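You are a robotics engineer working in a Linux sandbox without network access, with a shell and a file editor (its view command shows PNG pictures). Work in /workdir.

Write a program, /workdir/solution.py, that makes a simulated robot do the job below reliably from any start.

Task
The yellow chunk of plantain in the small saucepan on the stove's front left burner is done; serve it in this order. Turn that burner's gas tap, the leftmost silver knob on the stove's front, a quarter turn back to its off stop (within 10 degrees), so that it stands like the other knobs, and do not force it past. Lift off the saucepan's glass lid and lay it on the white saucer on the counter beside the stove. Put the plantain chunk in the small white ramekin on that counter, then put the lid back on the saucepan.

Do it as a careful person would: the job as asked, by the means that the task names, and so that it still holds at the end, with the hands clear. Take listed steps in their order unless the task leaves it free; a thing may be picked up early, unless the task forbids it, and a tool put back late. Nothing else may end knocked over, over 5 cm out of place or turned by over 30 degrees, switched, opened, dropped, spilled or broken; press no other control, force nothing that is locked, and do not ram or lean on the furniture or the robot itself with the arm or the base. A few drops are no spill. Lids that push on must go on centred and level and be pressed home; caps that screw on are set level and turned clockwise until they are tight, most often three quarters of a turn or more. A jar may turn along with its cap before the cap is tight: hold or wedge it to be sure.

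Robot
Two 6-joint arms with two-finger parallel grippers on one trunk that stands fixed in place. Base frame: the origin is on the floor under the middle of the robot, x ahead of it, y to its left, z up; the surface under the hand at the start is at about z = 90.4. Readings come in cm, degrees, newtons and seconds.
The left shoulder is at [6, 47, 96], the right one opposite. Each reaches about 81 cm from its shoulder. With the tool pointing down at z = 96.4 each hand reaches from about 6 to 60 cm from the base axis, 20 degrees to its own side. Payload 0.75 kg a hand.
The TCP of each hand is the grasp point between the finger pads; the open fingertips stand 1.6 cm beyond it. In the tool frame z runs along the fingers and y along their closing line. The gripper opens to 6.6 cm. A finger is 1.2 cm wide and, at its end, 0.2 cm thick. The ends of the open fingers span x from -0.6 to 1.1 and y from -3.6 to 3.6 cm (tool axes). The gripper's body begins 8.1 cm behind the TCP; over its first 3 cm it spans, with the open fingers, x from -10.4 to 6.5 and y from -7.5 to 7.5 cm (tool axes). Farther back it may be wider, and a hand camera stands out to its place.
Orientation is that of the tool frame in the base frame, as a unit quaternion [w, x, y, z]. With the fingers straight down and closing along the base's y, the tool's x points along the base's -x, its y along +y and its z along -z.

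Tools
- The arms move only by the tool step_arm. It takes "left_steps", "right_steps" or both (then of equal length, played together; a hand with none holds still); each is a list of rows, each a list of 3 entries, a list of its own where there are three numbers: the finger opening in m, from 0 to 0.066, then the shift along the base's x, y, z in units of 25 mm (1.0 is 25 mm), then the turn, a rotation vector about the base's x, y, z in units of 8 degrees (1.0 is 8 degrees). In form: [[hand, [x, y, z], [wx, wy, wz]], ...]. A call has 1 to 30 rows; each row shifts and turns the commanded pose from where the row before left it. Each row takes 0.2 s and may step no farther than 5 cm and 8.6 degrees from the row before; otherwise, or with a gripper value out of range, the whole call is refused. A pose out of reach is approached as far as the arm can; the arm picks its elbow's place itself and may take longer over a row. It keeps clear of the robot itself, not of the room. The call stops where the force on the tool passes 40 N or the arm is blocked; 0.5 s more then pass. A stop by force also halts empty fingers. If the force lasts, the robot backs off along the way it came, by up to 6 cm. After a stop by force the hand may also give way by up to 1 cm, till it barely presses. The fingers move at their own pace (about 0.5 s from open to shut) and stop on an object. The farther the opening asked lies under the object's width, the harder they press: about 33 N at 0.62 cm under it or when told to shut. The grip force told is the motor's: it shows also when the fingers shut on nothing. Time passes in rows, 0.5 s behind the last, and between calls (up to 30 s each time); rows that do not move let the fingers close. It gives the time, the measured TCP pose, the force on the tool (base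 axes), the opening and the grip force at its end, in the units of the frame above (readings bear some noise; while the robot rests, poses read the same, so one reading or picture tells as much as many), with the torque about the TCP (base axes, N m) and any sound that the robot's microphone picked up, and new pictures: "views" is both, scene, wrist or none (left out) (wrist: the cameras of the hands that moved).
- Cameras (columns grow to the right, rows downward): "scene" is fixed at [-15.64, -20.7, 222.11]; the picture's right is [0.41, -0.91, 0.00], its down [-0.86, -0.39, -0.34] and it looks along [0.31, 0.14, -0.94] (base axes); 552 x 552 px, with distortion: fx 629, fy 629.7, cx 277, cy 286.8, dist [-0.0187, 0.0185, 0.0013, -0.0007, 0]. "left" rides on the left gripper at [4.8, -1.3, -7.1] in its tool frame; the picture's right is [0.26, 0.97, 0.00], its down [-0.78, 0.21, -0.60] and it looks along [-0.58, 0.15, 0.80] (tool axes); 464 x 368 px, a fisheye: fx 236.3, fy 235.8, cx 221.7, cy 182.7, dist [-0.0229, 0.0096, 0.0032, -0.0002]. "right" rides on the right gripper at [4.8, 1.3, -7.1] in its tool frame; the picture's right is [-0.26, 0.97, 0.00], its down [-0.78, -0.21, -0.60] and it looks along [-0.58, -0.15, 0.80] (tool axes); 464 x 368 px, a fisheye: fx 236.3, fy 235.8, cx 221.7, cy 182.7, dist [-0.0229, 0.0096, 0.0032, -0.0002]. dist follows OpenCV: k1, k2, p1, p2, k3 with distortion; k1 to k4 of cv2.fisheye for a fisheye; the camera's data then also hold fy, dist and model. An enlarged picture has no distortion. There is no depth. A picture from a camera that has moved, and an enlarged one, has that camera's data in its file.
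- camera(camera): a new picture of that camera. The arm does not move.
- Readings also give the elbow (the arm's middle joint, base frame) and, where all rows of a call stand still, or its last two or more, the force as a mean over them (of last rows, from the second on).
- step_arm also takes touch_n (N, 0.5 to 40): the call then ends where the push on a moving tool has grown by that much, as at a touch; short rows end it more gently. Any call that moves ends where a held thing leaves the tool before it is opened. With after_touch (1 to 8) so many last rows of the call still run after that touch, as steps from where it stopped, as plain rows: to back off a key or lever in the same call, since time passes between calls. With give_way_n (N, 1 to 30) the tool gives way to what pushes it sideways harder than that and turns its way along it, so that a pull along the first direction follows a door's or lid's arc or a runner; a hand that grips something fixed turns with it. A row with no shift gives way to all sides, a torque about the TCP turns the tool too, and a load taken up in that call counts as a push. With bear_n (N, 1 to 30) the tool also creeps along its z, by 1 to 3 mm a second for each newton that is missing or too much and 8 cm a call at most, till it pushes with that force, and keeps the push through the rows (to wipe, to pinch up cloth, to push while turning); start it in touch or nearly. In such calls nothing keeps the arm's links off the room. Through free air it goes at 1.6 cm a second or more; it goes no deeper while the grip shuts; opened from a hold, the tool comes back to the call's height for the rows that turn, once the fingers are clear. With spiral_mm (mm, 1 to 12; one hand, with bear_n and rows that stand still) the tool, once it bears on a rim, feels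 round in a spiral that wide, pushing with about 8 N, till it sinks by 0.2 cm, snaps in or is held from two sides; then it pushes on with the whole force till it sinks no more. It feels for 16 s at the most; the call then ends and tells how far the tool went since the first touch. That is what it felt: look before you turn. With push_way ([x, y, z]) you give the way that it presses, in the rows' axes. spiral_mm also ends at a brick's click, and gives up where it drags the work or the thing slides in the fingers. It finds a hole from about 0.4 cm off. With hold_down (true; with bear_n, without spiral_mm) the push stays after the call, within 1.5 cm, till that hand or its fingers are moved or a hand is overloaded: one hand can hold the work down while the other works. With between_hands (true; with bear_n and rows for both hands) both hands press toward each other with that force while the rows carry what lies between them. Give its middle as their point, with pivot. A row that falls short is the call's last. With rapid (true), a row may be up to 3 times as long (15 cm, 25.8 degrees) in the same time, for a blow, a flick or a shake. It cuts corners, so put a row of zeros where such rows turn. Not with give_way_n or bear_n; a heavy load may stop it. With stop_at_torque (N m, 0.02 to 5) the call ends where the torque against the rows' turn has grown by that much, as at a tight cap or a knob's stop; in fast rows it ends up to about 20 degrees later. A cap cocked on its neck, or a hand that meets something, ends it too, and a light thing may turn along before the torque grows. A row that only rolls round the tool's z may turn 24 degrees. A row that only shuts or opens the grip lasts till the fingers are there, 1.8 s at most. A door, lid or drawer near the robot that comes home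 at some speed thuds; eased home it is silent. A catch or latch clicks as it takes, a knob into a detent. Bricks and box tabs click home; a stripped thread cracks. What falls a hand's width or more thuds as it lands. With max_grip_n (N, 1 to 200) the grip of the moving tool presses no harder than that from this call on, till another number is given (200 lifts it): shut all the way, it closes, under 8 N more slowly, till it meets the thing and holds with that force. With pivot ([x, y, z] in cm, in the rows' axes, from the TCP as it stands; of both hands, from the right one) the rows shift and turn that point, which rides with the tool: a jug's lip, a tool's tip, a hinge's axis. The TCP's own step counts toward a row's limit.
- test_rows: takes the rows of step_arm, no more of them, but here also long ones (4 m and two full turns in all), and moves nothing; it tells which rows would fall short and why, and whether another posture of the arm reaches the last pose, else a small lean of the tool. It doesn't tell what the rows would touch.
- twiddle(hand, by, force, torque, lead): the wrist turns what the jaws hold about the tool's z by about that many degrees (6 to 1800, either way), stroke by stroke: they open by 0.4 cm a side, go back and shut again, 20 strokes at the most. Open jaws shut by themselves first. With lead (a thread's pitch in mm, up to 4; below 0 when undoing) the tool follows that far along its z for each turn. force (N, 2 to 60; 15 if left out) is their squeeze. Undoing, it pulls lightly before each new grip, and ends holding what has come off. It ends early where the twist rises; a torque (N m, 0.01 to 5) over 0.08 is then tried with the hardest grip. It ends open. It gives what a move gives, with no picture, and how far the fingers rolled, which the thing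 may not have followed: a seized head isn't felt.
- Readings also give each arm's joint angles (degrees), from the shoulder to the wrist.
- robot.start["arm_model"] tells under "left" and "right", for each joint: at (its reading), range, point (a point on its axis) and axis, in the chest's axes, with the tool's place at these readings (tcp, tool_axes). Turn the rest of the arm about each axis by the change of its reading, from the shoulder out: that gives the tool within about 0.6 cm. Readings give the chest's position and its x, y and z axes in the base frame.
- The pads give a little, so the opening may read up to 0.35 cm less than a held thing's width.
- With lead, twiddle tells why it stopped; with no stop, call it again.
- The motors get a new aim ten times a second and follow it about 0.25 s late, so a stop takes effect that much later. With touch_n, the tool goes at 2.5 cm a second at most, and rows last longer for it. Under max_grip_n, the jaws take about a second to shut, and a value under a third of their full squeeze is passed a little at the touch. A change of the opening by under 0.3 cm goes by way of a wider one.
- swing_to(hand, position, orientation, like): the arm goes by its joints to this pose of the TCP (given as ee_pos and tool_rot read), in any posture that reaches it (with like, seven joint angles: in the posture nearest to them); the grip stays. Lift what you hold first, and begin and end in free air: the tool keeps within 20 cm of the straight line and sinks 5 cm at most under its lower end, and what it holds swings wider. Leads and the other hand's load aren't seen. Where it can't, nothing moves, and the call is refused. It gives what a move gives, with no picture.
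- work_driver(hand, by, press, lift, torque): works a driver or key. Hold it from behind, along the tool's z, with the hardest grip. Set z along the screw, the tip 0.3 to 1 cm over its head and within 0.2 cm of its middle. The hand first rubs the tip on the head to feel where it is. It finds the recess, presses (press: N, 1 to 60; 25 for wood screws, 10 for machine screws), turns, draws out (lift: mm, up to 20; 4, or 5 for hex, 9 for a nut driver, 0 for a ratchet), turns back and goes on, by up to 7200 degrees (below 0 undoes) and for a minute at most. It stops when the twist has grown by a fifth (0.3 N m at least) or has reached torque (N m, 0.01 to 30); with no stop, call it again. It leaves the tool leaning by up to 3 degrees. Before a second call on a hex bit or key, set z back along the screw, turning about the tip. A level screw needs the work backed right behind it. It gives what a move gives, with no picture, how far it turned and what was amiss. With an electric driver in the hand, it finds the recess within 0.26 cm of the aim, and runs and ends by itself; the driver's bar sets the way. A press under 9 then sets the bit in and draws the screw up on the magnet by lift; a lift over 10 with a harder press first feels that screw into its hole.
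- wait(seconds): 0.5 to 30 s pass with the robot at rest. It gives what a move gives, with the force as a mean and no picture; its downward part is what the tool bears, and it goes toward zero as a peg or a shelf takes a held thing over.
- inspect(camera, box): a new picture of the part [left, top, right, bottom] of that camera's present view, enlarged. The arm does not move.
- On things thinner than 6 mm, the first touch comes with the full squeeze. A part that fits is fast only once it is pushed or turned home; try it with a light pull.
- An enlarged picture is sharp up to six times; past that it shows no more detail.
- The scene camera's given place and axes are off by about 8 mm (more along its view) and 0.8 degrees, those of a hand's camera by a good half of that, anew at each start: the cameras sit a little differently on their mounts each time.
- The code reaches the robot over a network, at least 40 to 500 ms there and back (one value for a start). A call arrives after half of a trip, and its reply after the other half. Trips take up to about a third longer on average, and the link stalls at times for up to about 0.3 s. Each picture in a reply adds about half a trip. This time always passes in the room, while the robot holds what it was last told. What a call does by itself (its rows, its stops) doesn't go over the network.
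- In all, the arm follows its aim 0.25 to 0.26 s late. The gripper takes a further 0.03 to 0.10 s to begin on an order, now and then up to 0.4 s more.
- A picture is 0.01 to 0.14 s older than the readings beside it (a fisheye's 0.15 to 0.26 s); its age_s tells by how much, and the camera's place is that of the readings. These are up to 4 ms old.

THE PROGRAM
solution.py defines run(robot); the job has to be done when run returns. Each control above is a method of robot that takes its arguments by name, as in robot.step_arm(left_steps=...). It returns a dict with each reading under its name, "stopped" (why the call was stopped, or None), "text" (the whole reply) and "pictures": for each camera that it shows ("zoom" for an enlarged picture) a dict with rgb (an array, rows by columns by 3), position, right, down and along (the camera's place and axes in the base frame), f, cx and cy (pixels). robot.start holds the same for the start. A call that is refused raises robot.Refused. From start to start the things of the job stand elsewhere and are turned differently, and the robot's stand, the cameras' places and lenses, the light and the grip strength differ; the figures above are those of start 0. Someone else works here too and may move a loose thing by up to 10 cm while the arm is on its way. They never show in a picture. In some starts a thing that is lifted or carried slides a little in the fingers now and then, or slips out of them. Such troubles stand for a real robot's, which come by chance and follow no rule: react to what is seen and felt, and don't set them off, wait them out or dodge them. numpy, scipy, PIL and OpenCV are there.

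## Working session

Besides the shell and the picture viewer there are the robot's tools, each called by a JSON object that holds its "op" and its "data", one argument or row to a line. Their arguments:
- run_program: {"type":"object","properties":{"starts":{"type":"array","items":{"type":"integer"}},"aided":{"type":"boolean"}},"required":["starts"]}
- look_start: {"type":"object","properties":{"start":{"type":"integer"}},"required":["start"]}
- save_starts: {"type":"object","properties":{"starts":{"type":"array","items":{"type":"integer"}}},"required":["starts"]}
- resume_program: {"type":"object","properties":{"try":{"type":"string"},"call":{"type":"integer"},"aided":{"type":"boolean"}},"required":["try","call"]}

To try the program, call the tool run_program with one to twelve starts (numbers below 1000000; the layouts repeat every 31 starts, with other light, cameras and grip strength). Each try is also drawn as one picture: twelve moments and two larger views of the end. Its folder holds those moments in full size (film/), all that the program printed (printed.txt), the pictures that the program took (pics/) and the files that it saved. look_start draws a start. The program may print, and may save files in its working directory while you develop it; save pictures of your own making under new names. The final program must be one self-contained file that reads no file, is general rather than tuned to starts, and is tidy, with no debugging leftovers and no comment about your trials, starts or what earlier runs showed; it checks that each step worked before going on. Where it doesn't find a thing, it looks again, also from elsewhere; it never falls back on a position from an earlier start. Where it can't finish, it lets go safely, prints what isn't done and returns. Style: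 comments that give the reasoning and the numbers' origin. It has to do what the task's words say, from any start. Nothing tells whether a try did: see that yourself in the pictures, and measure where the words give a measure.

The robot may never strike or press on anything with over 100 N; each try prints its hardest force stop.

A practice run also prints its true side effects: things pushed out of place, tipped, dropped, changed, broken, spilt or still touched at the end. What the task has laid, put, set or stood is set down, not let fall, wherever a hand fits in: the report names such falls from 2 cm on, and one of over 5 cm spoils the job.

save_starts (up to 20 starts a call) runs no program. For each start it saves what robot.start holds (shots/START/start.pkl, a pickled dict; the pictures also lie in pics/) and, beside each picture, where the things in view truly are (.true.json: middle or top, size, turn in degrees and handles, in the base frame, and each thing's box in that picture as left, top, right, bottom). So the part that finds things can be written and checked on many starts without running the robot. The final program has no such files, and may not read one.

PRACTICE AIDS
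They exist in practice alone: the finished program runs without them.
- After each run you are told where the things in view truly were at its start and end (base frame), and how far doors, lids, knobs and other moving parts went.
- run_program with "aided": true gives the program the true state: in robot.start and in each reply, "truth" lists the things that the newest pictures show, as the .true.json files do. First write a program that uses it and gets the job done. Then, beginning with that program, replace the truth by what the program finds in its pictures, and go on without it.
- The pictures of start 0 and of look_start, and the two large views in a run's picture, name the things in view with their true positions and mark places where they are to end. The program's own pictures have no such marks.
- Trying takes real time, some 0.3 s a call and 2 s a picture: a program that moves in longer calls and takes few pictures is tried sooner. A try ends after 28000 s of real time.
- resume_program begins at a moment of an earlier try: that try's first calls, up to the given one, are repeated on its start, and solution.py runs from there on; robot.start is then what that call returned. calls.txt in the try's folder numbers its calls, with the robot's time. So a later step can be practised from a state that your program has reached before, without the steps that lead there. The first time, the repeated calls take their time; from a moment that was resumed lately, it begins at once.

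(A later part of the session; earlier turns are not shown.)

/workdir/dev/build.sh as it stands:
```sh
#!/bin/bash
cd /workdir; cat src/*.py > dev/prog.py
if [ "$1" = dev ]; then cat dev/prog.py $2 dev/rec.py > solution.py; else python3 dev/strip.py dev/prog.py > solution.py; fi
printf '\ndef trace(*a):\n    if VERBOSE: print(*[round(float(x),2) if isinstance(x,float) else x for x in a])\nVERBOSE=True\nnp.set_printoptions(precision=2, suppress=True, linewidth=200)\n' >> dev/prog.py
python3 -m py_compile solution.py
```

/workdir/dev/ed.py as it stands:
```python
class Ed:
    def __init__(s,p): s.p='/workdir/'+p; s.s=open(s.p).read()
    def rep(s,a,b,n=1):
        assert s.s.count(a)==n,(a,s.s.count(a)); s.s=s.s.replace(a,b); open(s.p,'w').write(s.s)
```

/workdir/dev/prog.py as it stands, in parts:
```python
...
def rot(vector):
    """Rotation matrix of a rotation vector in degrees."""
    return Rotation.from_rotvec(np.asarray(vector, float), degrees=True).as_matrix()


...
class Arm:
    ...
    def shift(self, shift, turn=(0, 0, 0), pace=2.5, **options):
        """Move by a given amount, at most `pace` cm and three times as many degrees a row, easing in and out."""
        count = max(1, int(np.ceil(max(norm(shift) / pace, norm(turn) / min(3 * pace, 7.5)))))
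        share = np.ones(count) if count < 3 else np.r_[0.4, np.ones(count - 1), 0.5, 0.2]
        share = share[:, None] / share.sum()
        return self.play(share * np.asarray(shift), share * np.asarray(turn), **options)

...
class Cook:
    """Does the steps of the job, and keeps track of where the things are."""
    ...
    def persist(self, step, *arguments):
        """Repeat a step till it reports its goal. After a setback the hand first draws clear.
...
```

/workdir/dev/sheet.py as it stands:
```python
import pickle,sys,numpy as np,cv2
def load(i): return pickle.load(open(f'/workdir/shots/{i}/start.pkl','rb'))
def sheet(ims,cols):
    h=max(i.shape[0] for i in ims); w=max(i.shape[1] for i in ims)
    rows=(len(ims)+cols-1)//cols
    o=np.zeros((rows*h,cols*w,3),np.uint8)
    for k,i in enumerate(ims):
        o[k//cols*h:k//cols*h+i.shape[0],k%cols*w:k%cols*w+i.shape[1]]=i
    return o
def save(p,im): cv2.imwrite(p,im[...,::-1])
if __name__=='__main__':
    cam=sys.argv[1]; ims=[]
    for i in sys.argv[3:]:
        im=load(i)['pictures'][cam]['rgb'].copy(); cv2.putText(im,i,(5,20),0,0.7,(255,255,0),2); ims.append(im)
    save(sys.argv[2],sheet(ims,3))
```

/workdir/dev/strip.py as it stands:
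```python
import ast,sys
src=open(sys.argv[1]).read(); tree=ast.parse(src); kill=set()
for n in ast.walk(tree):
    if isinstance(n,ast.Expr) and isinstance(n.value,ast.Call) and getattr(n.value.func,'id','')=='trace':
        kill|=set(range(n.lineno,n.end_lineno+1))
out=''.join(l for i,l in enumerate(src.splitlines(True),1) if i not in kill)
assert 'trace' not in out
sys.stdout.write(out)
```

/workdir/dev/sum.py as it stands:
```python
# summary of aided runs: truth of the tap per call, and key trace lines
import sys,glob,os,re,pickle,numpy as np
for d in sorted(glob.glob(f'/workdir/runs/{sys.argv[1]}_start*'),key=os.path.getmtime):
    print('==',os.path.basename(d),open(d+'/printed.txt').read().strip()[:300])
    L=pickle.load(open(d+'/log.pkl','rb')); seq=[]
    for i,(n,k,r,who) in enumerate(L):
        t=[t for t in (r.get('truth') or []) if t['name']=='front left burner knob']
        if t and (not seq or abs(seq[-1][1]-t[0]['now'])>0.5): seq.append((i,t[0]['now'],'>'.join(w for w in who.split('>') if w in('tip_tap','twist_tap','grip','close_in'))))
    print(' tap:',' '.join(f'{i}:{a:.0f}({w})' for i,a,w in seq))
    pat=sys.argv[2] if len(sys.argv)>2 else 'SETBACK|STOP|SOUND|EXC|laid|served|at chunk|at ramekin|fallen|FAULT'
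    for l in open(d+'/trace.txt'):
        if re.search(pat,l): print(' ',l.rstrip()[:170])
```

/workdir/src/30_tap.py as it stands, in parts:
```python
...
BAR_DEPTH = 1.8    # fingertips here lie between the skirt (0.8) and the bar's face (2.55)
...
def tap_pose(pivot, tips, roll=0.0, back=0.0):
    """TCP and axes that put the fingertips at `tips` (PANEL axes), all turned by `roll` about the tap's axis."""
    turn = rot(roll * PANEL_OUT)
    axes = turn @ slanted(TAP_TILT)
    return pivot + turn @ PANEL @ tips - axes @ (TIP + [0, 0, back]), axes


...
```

View /workdir/dev/a.png

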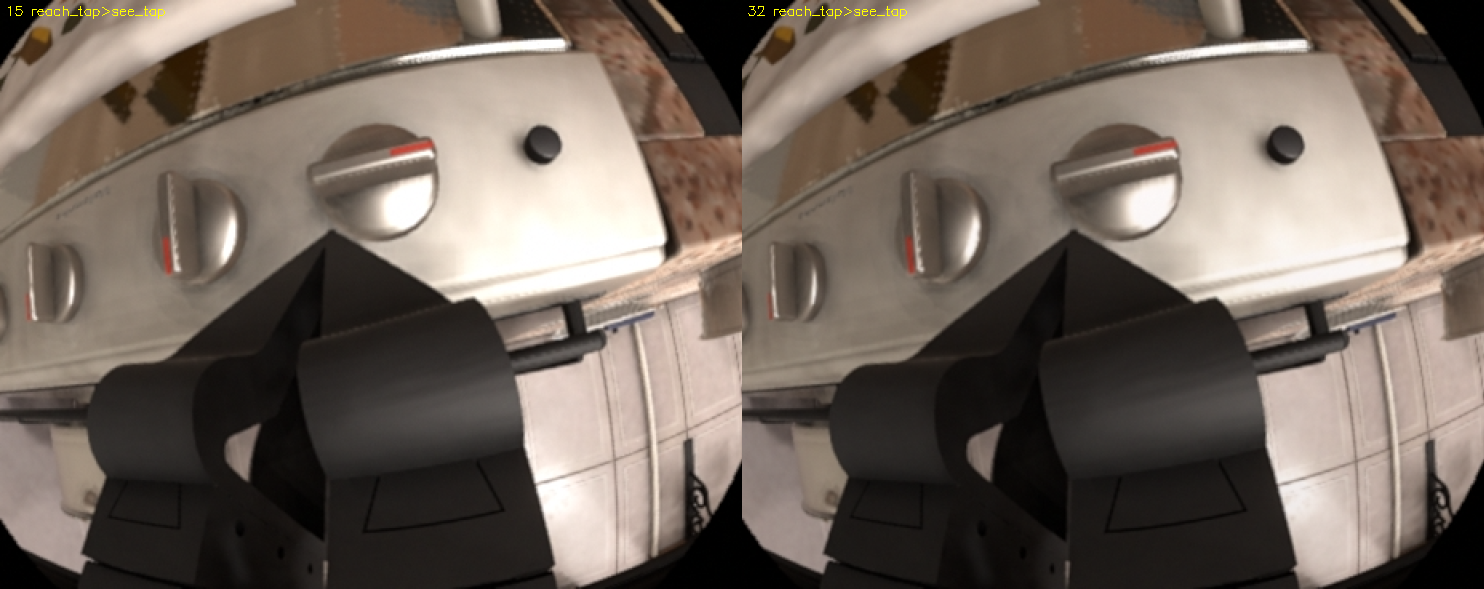

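```bash
cd /workdir && awk -F'[# ]' '$2>=80 && $2<=132' runs/035_start1014/trace.txt | grep -E "plan|held|sight saucer|SETBACK|laid" | cut -c1-150; python3 dev/lg.py rows 035_start1014 96 104 | cut -c1-150
python3 - <<'E'
for run in ('034','035'):
    rows=[l.split() for l in open(f'/workdir/runs/{run}_start1016/calls.txt')]
    t=[0]+[float(r[1]) for r in rows]
    print(run,' '.join(f"{r[0]}:{t[i+1]-t[i]:.1f}{'c' if r[3]=='camera' else ''}" for i,r in enumerate(rows) if 15<i<56))
E
cat > solution.py <<'E'
def run(robot):
    print(robot.start["stopped"]); print(robot.start["right_ee_pos"], robot.start["right_wrist_force"])
E
```

```text
#80 laid ramekin [0.42 0.01 0.28] [0.24 0.18]
#80 plan left saucer [(inf, 'right'), (39, 'left')]
#99 held [0.07 0.02 0.01] lean [ 1.6  -0.55] 0.30 3.86
#103 held [ 0.8  -0.04  0.44] lean [-9.61  7.24] 0.42 4.01
#103 sight saucer 3.00 [63.72 14.56 91.75] lean [-0.18  0.56] 0.38 moved [-1.38 -1.14  0.04]
#103 SETBACK the saucer is out of reach with this grip
#108 held [ 0.81 -0.04  0.47] lean [-0.64  0.47] 0.35 4.01
#110 held [ 0.81 -0.04  0.47] lean [-1.2   1.35] 0.36 4.01
#112 held [ 0.81 -0.04  0.45] lean [ 0.02 -0.21] 0.37 4.01
#114 held [ 0.81 -0.04  0.45] lean [-0.08  0.01] 0.36 4.01
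#121 laid ramekin [ 0.27  0.04 -0.28] [-1.28 -0.3 ]
#121 plan left saucer [(inf, 'right'), (37, 'left')]
96 l move_lid>take_lid>grip d [0. 0. 0.] w0 p [48.27, 6.78, 99.85] F [-12.8, 11.7, -0.2] g 3.86 32.6 
97 l take_lid>go d [0. 0. 3.] w0 p [48.28, 6.72, 101.58] F [-7.0, 7.5, -7.6] g 3.86 33.1 
98 l take_lid>go d [-0.01  0.06  1.27] w1 p [48.38, 6.69, 101.9] F [-1.1, 2.0, -8.5] g 3.86 33.8 
100 l travel>go d [6.61 5.42 0.63] w8 p [54.78, 11.94, 104.44] F [-17.0, 10.2, -6.0] g 4.01 33.2 
101 l travel>go d [ 6.82  5.59 -1.28] w8 p [61.64, 17.53, 102.99] F [-20.5, 10.5, -7.4] g 4.01 32.9 
102 l travel>go d [-0.04 -0.    0.17] w0 p [61.63, 17.54, 102.99] F [-18.6, 9.1, -8.4] g 4.01 32.6 
104 l persist d [-0.85  0.43  4.16] w0 p [61.2, 17.77, 105.56] F [-3.4, 1.1, -8.3] g 4.01 33.1 
034 17:1.1 18:2.9 19:1.3 20:2.6 21:2.9 22:1.1 23:0.5c 24:2.2 25:1.5 26:1.1 27:0.5c 28:1.7 29:1.1 30:0.5c 31:2.4 32:1.2 33:2.8 34:1.4 35:2.6 36:2.8 37:1.1 38:0.5c 39:2.0 40:3.0 41:0.5c 42:1.7 43:0.5c 44:2.5 45:1.1 46:2.5 47:4.3 48:1.4 49:2.1 50:2.4 51:3.0 52:1.5 53:0.5c 54:2.3 55:2.7 56:1.2
035 17:1.1 18:2.9 19:1.4 20:2.4 21:2.8 22:1.2 23:0.5c 24:2.2 25:1.4 26:1.2 27:0.5c 28:1.6 29:1.3 30:1.2 31:1.2 32:0.4c 33:2.4 34:1.2 35:2.9 36:1.4 37:2.3 38:2.8 39:1.2 40:0.4c 41:2.0 42:2.4 43:0.5c 44:1.9 45:1.2 46:1.1 47:0.6c 48:2.4 49:1.2 50:2.3 51:3.9 52:1.4 53:2.1 54:2.5 55:2.6 56:1.4
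```

{"op": "resume_program", "data": {
  "try": "034_start1016",
  "call": 33,
  "aided": true
}}

```text
start 1016: the program ran to its end; ended at 53 s after 0 calls; force stops 2, the hardest at 58 N; side effects: stove front left knob does not stay where it was left; picture: runs/036_start1016/film.png
truly, at the start (base frame, cm): front left burner knob middle [33.1, -32.4, 85.4], turned to 90.0 degrees (shut 0.0, open 160.0); saucepan lid middle [48.5, -35.8, 103.0], turned -90.0 degrees; saucer middle [61.9, -11.1, 90.9], turned -128.0 degrees; fried plantain chunk middle [48.5, -35.8, 95.3], turned -90.0 degrees; ramekin middle [42.9, -7.3, 92.5], turned -57.0 degrees; saucepan middle [46.1, -41.7, 97.5], turned -112.0 degrees; back left burner knob middle [33.1, -39.9, 85.4], turned to 0.0 degrees (shut 0.0, open 160.0); oven knob middle [33.1, -50.0, 85.4], turned to 0.0 degrees (shut 0.0, open 210.0); stew pot lid middle [52.5, -64.0, 104.3], turned -90.0 degrees; spark button middle [33.5, -26.0, 85.1], slid to -0.0 (shut 0.0, open 0.4); back right burner knob middle [33.1, -59.8, 85.4], turned to 0.0 degrees (shut 0.0, open 160.0); stew pot middle [52.5, -64.0, 97.7], turned -30.0 degrees; front right burner knob middle [33.1, -67.6, 85.4], turned to 0.0 degrees (shut 0.0, open 160.0); tall pot lid middle [73.5, -36.8, 108.0], turned -90.0 degrees
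truly, at the end (base frame, cm): front left burner knob middle [33.1, -32.4, 85.4], turned to 41.6 degrees (shut 0.0, open 160.0); saucepan lid middle [48.5, -35.8, 103.0], turned -90.0 degrees; saucer middle [61.9, -11.1, 90.9], turned -128.0 degrees; fried plantain chunk middle [48.5, -35.8, 95.3], turned -90.0 degrees; ramekin middle [42.9, -7.3, 92.5], turned -57.0 degrees; back left burner knob middle [33.1, -39.9, 85.4], turned to 0.0 degrees (shut 0.0, open 160.0); spark button middle [33.5, -26.0, 85.1], slid to -0.0 (shut 0.0, open 0.4); oven knob middle [33.1, -50.0, 85.4], turned to 0.0 degrees (shut 0.0, open 210.0); saucepan middle [46.1, -41.7, 97.5], turned -112.0 degrees; back right burner knob middle [33.1, -59.8, 85.4], turned to 0.0 degrees (shut 0.0, open 160.0); sunflower tea towel middle [28.9, -47.2, 64.9], its own corners [[28.0, -32.5, 49.8], [27.5, -60.0, 48.6], [30.2, -61.4, 54.4], [29.6, -33.9, 53.1]], 6% lying open; front right burner knob middle [33.1, -67.6, 85.4], turned to 0.0 degrees (shut 0.0, open 160.0); oven door middle [35.1, -49.2, 55.6], turned to -0.0 degrees (shut 0.0, open 88.0); stew pot middle [52.5, -64.0, 97.7], turned -30.0 degrees; stew pot lid middle [52.5, -64.0, 104.3], turned -90.0 degrees; tall pot middle [73.5, -36.8, 99.6], turned -70.0 degrees
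truly, parts that move: front left burner knob turns from 0 (shut) to 160 (open) degrees: 90 at the start, 41.6 to 90 on the way, 41.6 at the end; back left burner knob turns from 0 (shut) to 160 (open) degrees: 0 at the start, 0 to 0 on the way, 0 at the end; oven knob turns from 0 (shut) to 210 (open) degrees: 0 at the start, 0 to 0 on the way, 0 at the end; spark button slides from 0 (shut) to 4 (open) mm: -0 at the start, -0 to -0 on the way, -0 at the end; back right burner knob turns from 0 (shut) to 160 (open) degrees: 0 at the start, 0 to 0 on the way, 0 at the end; front right burner knob turns from 0 (shut) to 160 (open) degrees: 0 at the start, 0 to 0 on the way, 0 at the end; oven door turns from 0 (shut) to 88 (open) degrees: -0 at the start, -0 to -0 on the way, -0 at the end
stopped in row 10 (right hand): the force on the tool passed its limit at 40 N (the readings are from after the stop); the commanded pose is now the measured one
[31.54, -33.77, 86.91] [0.7, 2.9, -7.7]
```

```bash
cd /workdir && dev/build.sh && md5sum solution.py
```

```text
15a0407b8fd44806704d67328b3718a5  solution.py
```

```bash
cd /workdir && cat dev/only_tap.py; grep -n "def tip_tap" -A18 src/*.py; cp -r src dev/src_034; ls src
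```

```text
def run(robot):
    cook=Cook(robot); cook.persist(cook.close_tap)
src/30_tap.py:128:def tip_tap(arm, pivot, angle):
src/30_tap.py-129-    """Press the bar's right end down with shut fingers, which turns the tap by about 60 degrees.
src/30_tap.py-130-
src/30_tap.py-131-    A pinch on the level bar would need the hand on its side, where the deck is in the way.
src/30_tap.py-132-    """
src/30_tap.py-133-    tips = rot([90 - angle, 0, 0]) @ [BAR_DEPTH, -1.4, 1.6]   # 0.7 clear of the bar, 0.7 in from its end
src/30_tap.py-134-    arm.grip(0)
src/30_tap.py-135-    pivot, there = reach_tap(arm, pivot, angle, tips, 0)
src/30_tap.py-136-    if there:
src/30_tap.py-137-        stroke = tap_pose(pivot, [BAR_DEPTH - 0.1, -1.3, -0.7])[0] - arm.pos
src/30_tap.py-138-        arm.shift(stroke, pace=0.3)
src/30_tap.py-139-        arm.shift(PANEL @ [0.3, -0.4, 0.3], pace=0.5)   # off the bar before drawing back
src/30_tap.py-140-    arm.shift(-5.0 * arm.axes[:, 2], pace=1.0)
src/30_tap.py-141-    return pivot
src/30_tap.py-142-
src/30_tap.py-143-
src/30_tap.py-144-def twist_tap(arm, pivot, angle):
src/30_tap.py-145-    """Pinch the bar's upper half and swing the hand about the tap's axis until the bar stands upright."""
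src/30_tap.py-146-    roll = float(np.clip(angle, 0, 35))   # farther round, the hand's side nears the deck
10_base.py
15_shapes.py
20_arm.py
30_tap.py
40_cook.py
90_run.py
```

```bash
cd /workdir && python3 - <<'E'
import sys; sys.path.insert(0,'dev')
from ed import Ed
e=Ed('src/30_tap.py')
e.rep('''    tips = rot([90 - angle, 0, 0]) @ [BAR_DEPTH, -1.4, 1.6]   # 0.7 clear of the bar, 0.7 in from its end
''','''    out = BAR_DEPTH + 0.2   # the soft joints let the fingertips drift that far toward the skirt
    tips = rot([90 - angle, 0, 0]) @ [out, -1.4, 1.6]   # 0.7 clear of the bar, 0.7 in from its end
''')
e.rep('''        stroke = tap_pose(pivot, [BAR_DEPTH - 0.1, -1.3, -0.7])[0] - arm.pos
        arm.shift(stroke, pace=0.3)
''','''        # The tap and the joints' friction together add up to 14 N; more means that a fingertip has caught.
        arm.shift(tap_pose(pivot, [out, -1.3, -0.7])[0] - arm.pos, pace=0.3, touch_n=20)
''')
E
# fault variant: the stroke deliberately 0.5 cm too deep, to see what the touch stop does on a catch
cat > dev/deep_tap.py <<'E'

_tip=tip_tap; _n=[0]
def tip_tap(arm,pivot,angle):
    global BAR_DEPTH
    _n[0]+=1
    if _n[0]==1: BAR_DEPTH-=0.5
    try: return _tip(arm,pivot,angle)
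    finally: BAR_DEPTH=1.8
def run(robot):
    cook=Cook(robot); cook.persist(cook.close_tap)
E
dev/build.sh dev dev/deep_tap.py
```

```text
(no output)
```

{"op": "run_program", "data": {
  "starts": [1016,139],
  "aided": true
}}

```text
start 1016: the program ran to its end; ended at 93 s after 54 calls; force stops 0; side effects: none; picture: runs/037_start1016/film.png
truly, at the start (base frame, cm): front left burner knob middle [33.1, -32.4, 85.4], turned to 90.0 degrees (shut 0.0, open 160.0); saucepan lid middle [48.5, -35.8, 103.0], turned -90.0 degrees; saucer middle [61.9, -11.1, 90.9], turned -128.0 degrees; fried plantain chunk middle [48.5, -35.8, 95.3], turned -90.0 degrees; ramekin middle [42.9, -7.3, 92.5], turned -57.0 degrees; saucepan middle [46.1, -41.7, 97.5], turned -112.0 degrees; back left burner knob middle [33.1, -39.9, 85.4], turned to 0.0 degrees (shut 0.0, open 160.0); oven knob middle [33.1, -50.0, 85.4], turned to 0.0 degrees (shut 0.0, open 210.0); stew pot lid middle [52.5, -64.0, 104.3], turned -90.0 degrees; spark button middle [33.5, -26.0, 85.1], slid to -0.0 (shut 0.0, open 0.4); back right burner knob middle [33.1, -59.8, 85.4], turned to 0.0 degrees (shut 0.0, open 160.0); stew pot middle [52.5, -64.0, 97.7], turned -30.0 degrees; front right burner knob middle [33.1, -67.6, 85.4], turned to 0.0 degrees (shut 0.0, open 160.0); tall pot lid middle [73.5, -36.8, 108.0], turned -90.0 degrees
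truly, at the end (base frame, cm): front left burner knob middle [33.1, -32.4, 85.4], turned to -0.0 degrees (shut 0.0, open 160.0); saucepan lid middle [48.5, -35.8, 103.0], turned -90.0 degrees; saucer middle [61.9, -11.1, 90.9], turned -128.0 degrees; fried plantain chunk middle [48.5, -35.8, 95.3], turned -90.0 degrees; ramekin middle [42.9, -7.3, 92.5], turned -57.0 degrees; saucepan middle [46.1, -41.7, 97.5], turned -112.0 degrees; back left burner knob middle [33.1, -39.9, 85.4], turned to 0.0 degrees (shut 0.0, open 160.0); spark button middle [33.5, -26.0, 85.1], slid to -0.0 (shut 0.0, open 0.4); oven knob middle [33.1, -50.0, 85.4], turned to 0.0 degrees (shut 0.0, open 210.0); back right burner knob middle [33.1, -59.8, 85.4], turned to 0.0 degrees (shut 0.0, open 160.0); stew pot lid middle [52.5, -64.0, 104.3], turned -90.0 degrees
truly, parts that move: front left burner knob turns from 0 (shut) to 160 (open) degrees: 90 at the start, -0 to 90 on the way, -0 at the end; back left burner knob turns from 0 (shut) to 160 (open) degrees: 0 at the start, 0 to 0 on the way, 0 at the end; oven knob turns from 0 (shut) to 210 (open) degrees: 0 at the start, 0 to 0 on the way, 0 at the end; spark button slides from 0 (shut) to 4 (open) mm: -0 at the start, -0 to -0 on the way, -0 at the end; back right burner knob turns from 0 (shut) to 160 (open) degrees: 0 at the start, 0 to 0 on the way, 0 at the end; front right burner knob turns from 0 (shut) to 160 (open) degrees: 0 at the start, 0 to 0 on the way, 0 at the end; oven door turns from 0 (shut) to 88 (open) degrees: -0 at the start, -0 to -0 on the way, -0 at the end

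start 139: the program ran to its end; ended at 81 s after 54 calls; force stops 0; side effects: none; picture: runs/037_start139/film.png
truly, at the start (base frame, cm): front left burner knob middle [33.1, -32.4, 85.4], turned to 90.0 degrees (shut 0.0, open 160.0); saucepan lid middle [48.5, -35.8, 103.0], turned -90.0 degrees; saucer middle [57.1, -6.1, 90.9], turned 65.0 degrees; fried plantain chunk middle [48.5, -35.8, 95.3], turned -90.0 degrees; ramekin middle [40.2, -7.5, 92.5], turned -67.0 degrees; saucepan middle [46.1, -41.7, 97.5], turned -112.0 degrees; spark button middle [33.5, -26.0, 85.1], slid to -0.0 (shut 0.0, open 0.4); back left burner knob middle [33.1, -39.9, 85.4], turned to 0.0 degrees (shut 0.0, open 160.0); oven knob middle [33.1, -50.0, 85.4], turned to 0.0 degrees (shut 0.0, open 210.0); back right burner knob middle [33.1, -59.8, 85.4], turned to 0.0 degrees (shut 0.0, open 160.0); stew pot lid middle [52.5, -64.0, 104.3], turned -90.0 degrees
truly, at the end (base frame, cm): front left burner knob middle [33.1, -32.4, 85.4], turned to -0.0 degrees (shut 0.0, open 160.0); saucepan lid middle [48.5, -35.8, 103.0], turned -90.0 degrees; saucer middle [57.1, -6.1, 90.9], turned 65.0 degrees; fried plantain chunk middle [48.5, -35.8, 95.3], turned -90.0 degrees; ramekin middle [40.2, -7.5, 92.5], turned -67.0 degrees; spark button middle [33.5, -26.0, 85.1], slid to -0.0 (shut 0.0, open 0.4); saucepan middle [46.1, -41.7, 97.5], turned -112.0 degrees; back left burner knob middle [33.1, -39.9, 85.4], turned to 0.0 degrees (shut 0.0, open 160.0); oven knob middle [33.1, -50.0, 85.4], turned to 0.0 degrees (shut 0.0, open 210.0); back right burner knob middle [33.1, -59.8, 85.4], turned to 0.0 degrees (shut 0.0, open 160.0); stew pot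 lid middle [52.5, -64.0, 104.3], turned -90.0 degrees
truly, parts that move: front left burner knob turns from 0 (shut) to 160 (open) degrees: 90 at the start, -0 to 90 on the way, -0 at the end; spark button slides from 0 (shut) to 4 (open) mm: -0 at the start, -0 to -0 on the way, -0 at the end; back left burner knob turns from 0 (shut) to 160 (open) degrees: 0 at the start, 0 to 0 on the way, 0 at the end; oven knob turns from 0 (shut) to 210 (open) degrees: 0 at the start, 0 to 0 on the way, 0 at the end; back right burner knob turns from 0 (shut) to 160 (open) degrees: 0 at the start, 0 to 0 on the way, 0 at the end; front right burner knob turns from 0 (shut) to 160 (open) degrees: 0 at the start, 0 to 0 on the way, 0 at the end; oven door turns from 0 (shut) to 88 (open) degrees: -0 at the start, -0 to -0 on the way, -0 at the end
```

```bash
cd /workdir && ls -d runs/037*; python3 dev/sum.py 037; python3 dev/t27.py 037 | sort -u | cut -c1-150; dev/build.sh dev dev/only_tap.py
```

```text
runs/037_start1016
runs/037_start139
== 037_start139 
 tap: 0:90() 16:82(tip_tap>tip_tap) 32:38(tip_tap>tip_tap) 45:35(twist_tap>grip) 46:-0(twist_tap)
  #16 STOP stopped in row 7 (right hand): the force on the tool changed by as much as was asked; the commanded pose now lies on the row's line, as far along as the tool got
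== 037_start1016 
 tap: 0:90() 18:84(tip_tap>tip_tap) 32:33(tip_tap>tip_tap) 46:-0(twist_tap)
  #18 STOP stopped in row 5 (right hand): the force on the tool changed by as much as was asked; the commanded pose now lies on the row's line, as far along as the tool got
037_start1016  [ 1.47 -1.42  1.63] [ 1.31 -1.41  1.22]  84 [-10.00  -6.00   3.00] [-5.00 -4.00 -2.00] STOP
037_start1016  [ 2.06 -1.57  1.36] [ 1.55 -1.02 -0.06]  32 [-7.00 -8.00 -0.00] [ 2.00  1.00  6.00] 
037_start139   [ 1.50 -1.47  1.48] [ 1.38 -1.60  0.97]  82 [-9.00 -8.00 -1.00] [-2.00 -2.00 -5.00] STOP
037_start139   [ 2.09 -1.80  1.23] [ 1.47 -1.01 -0.15]  38 [-9.00 -7.00  0.00] [ 3.00  1.00  6.00] 
4 mean [ 1.78 -1.56  1.43  1.43 -1.26  0.50 59.02] sd [  0.29   0.15   0.15   0.09   0.25   0.61  24.12]
angle>50 [('037_start1016', array([ 1.47, -1.42,  1.63]), array([ 1.31, -1.41,  1.22]), 84), ('037_start139', array([ 1.50, -1.47,  1.48]), array([ 1.
dF mean [ 8.28  6.47  0.88] max [ 12.30   9.30   6.90] min [ 4.80  2.50 -4.90]
stops ['037_start1016', '037_start139']
```

```bash
cd /workdir && python3 - <<'E'
import sys; sys.path.insert(0,'dev')
from ed import Ed
e=Ed('src/30_tap.py')
e.rep('''    out = BAR_DEPTH + 0.2   # the soft joints let the fingertips drift that far toward the skirt
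    tips = rot([90 - angle, 0, 0]) @ [out, -1.4, 1.6]   # 0.7 clear of the bar, 0.7 in from its end
''','''    tips = rot([90 - angle, 0, 0]) @ [BAR_DEPTH + 0.2, -1.4, 1.6]   # 0.7 clear of the bar, 0.7 in from its end
''')
e.rep('''        # The tap and the joints' friction together add up to 14 N; more means that a fingertip has caught.
        arm.shift(tap_pose(pivot, [out, -1.3, -0.7])[0] - arm.pos, pace=0.3, touch_n=20)
''','''        # Aimed a little outward, since the soft joints let the fingertips drift up to 0.6 toward the skirt.
        # The tap and the joints' friction take 14 N at most; more means that a fingertip has caught.
        arm.shift(tap_pose(pivot, [BAR_DEPTH + 0.4, -1.3, -0.7])[0] - arm.pos, pace=0.3, touch_n=20)
''')
E
dev/build.sh dev dev/only_tap.py
```

```text
(no output)
```

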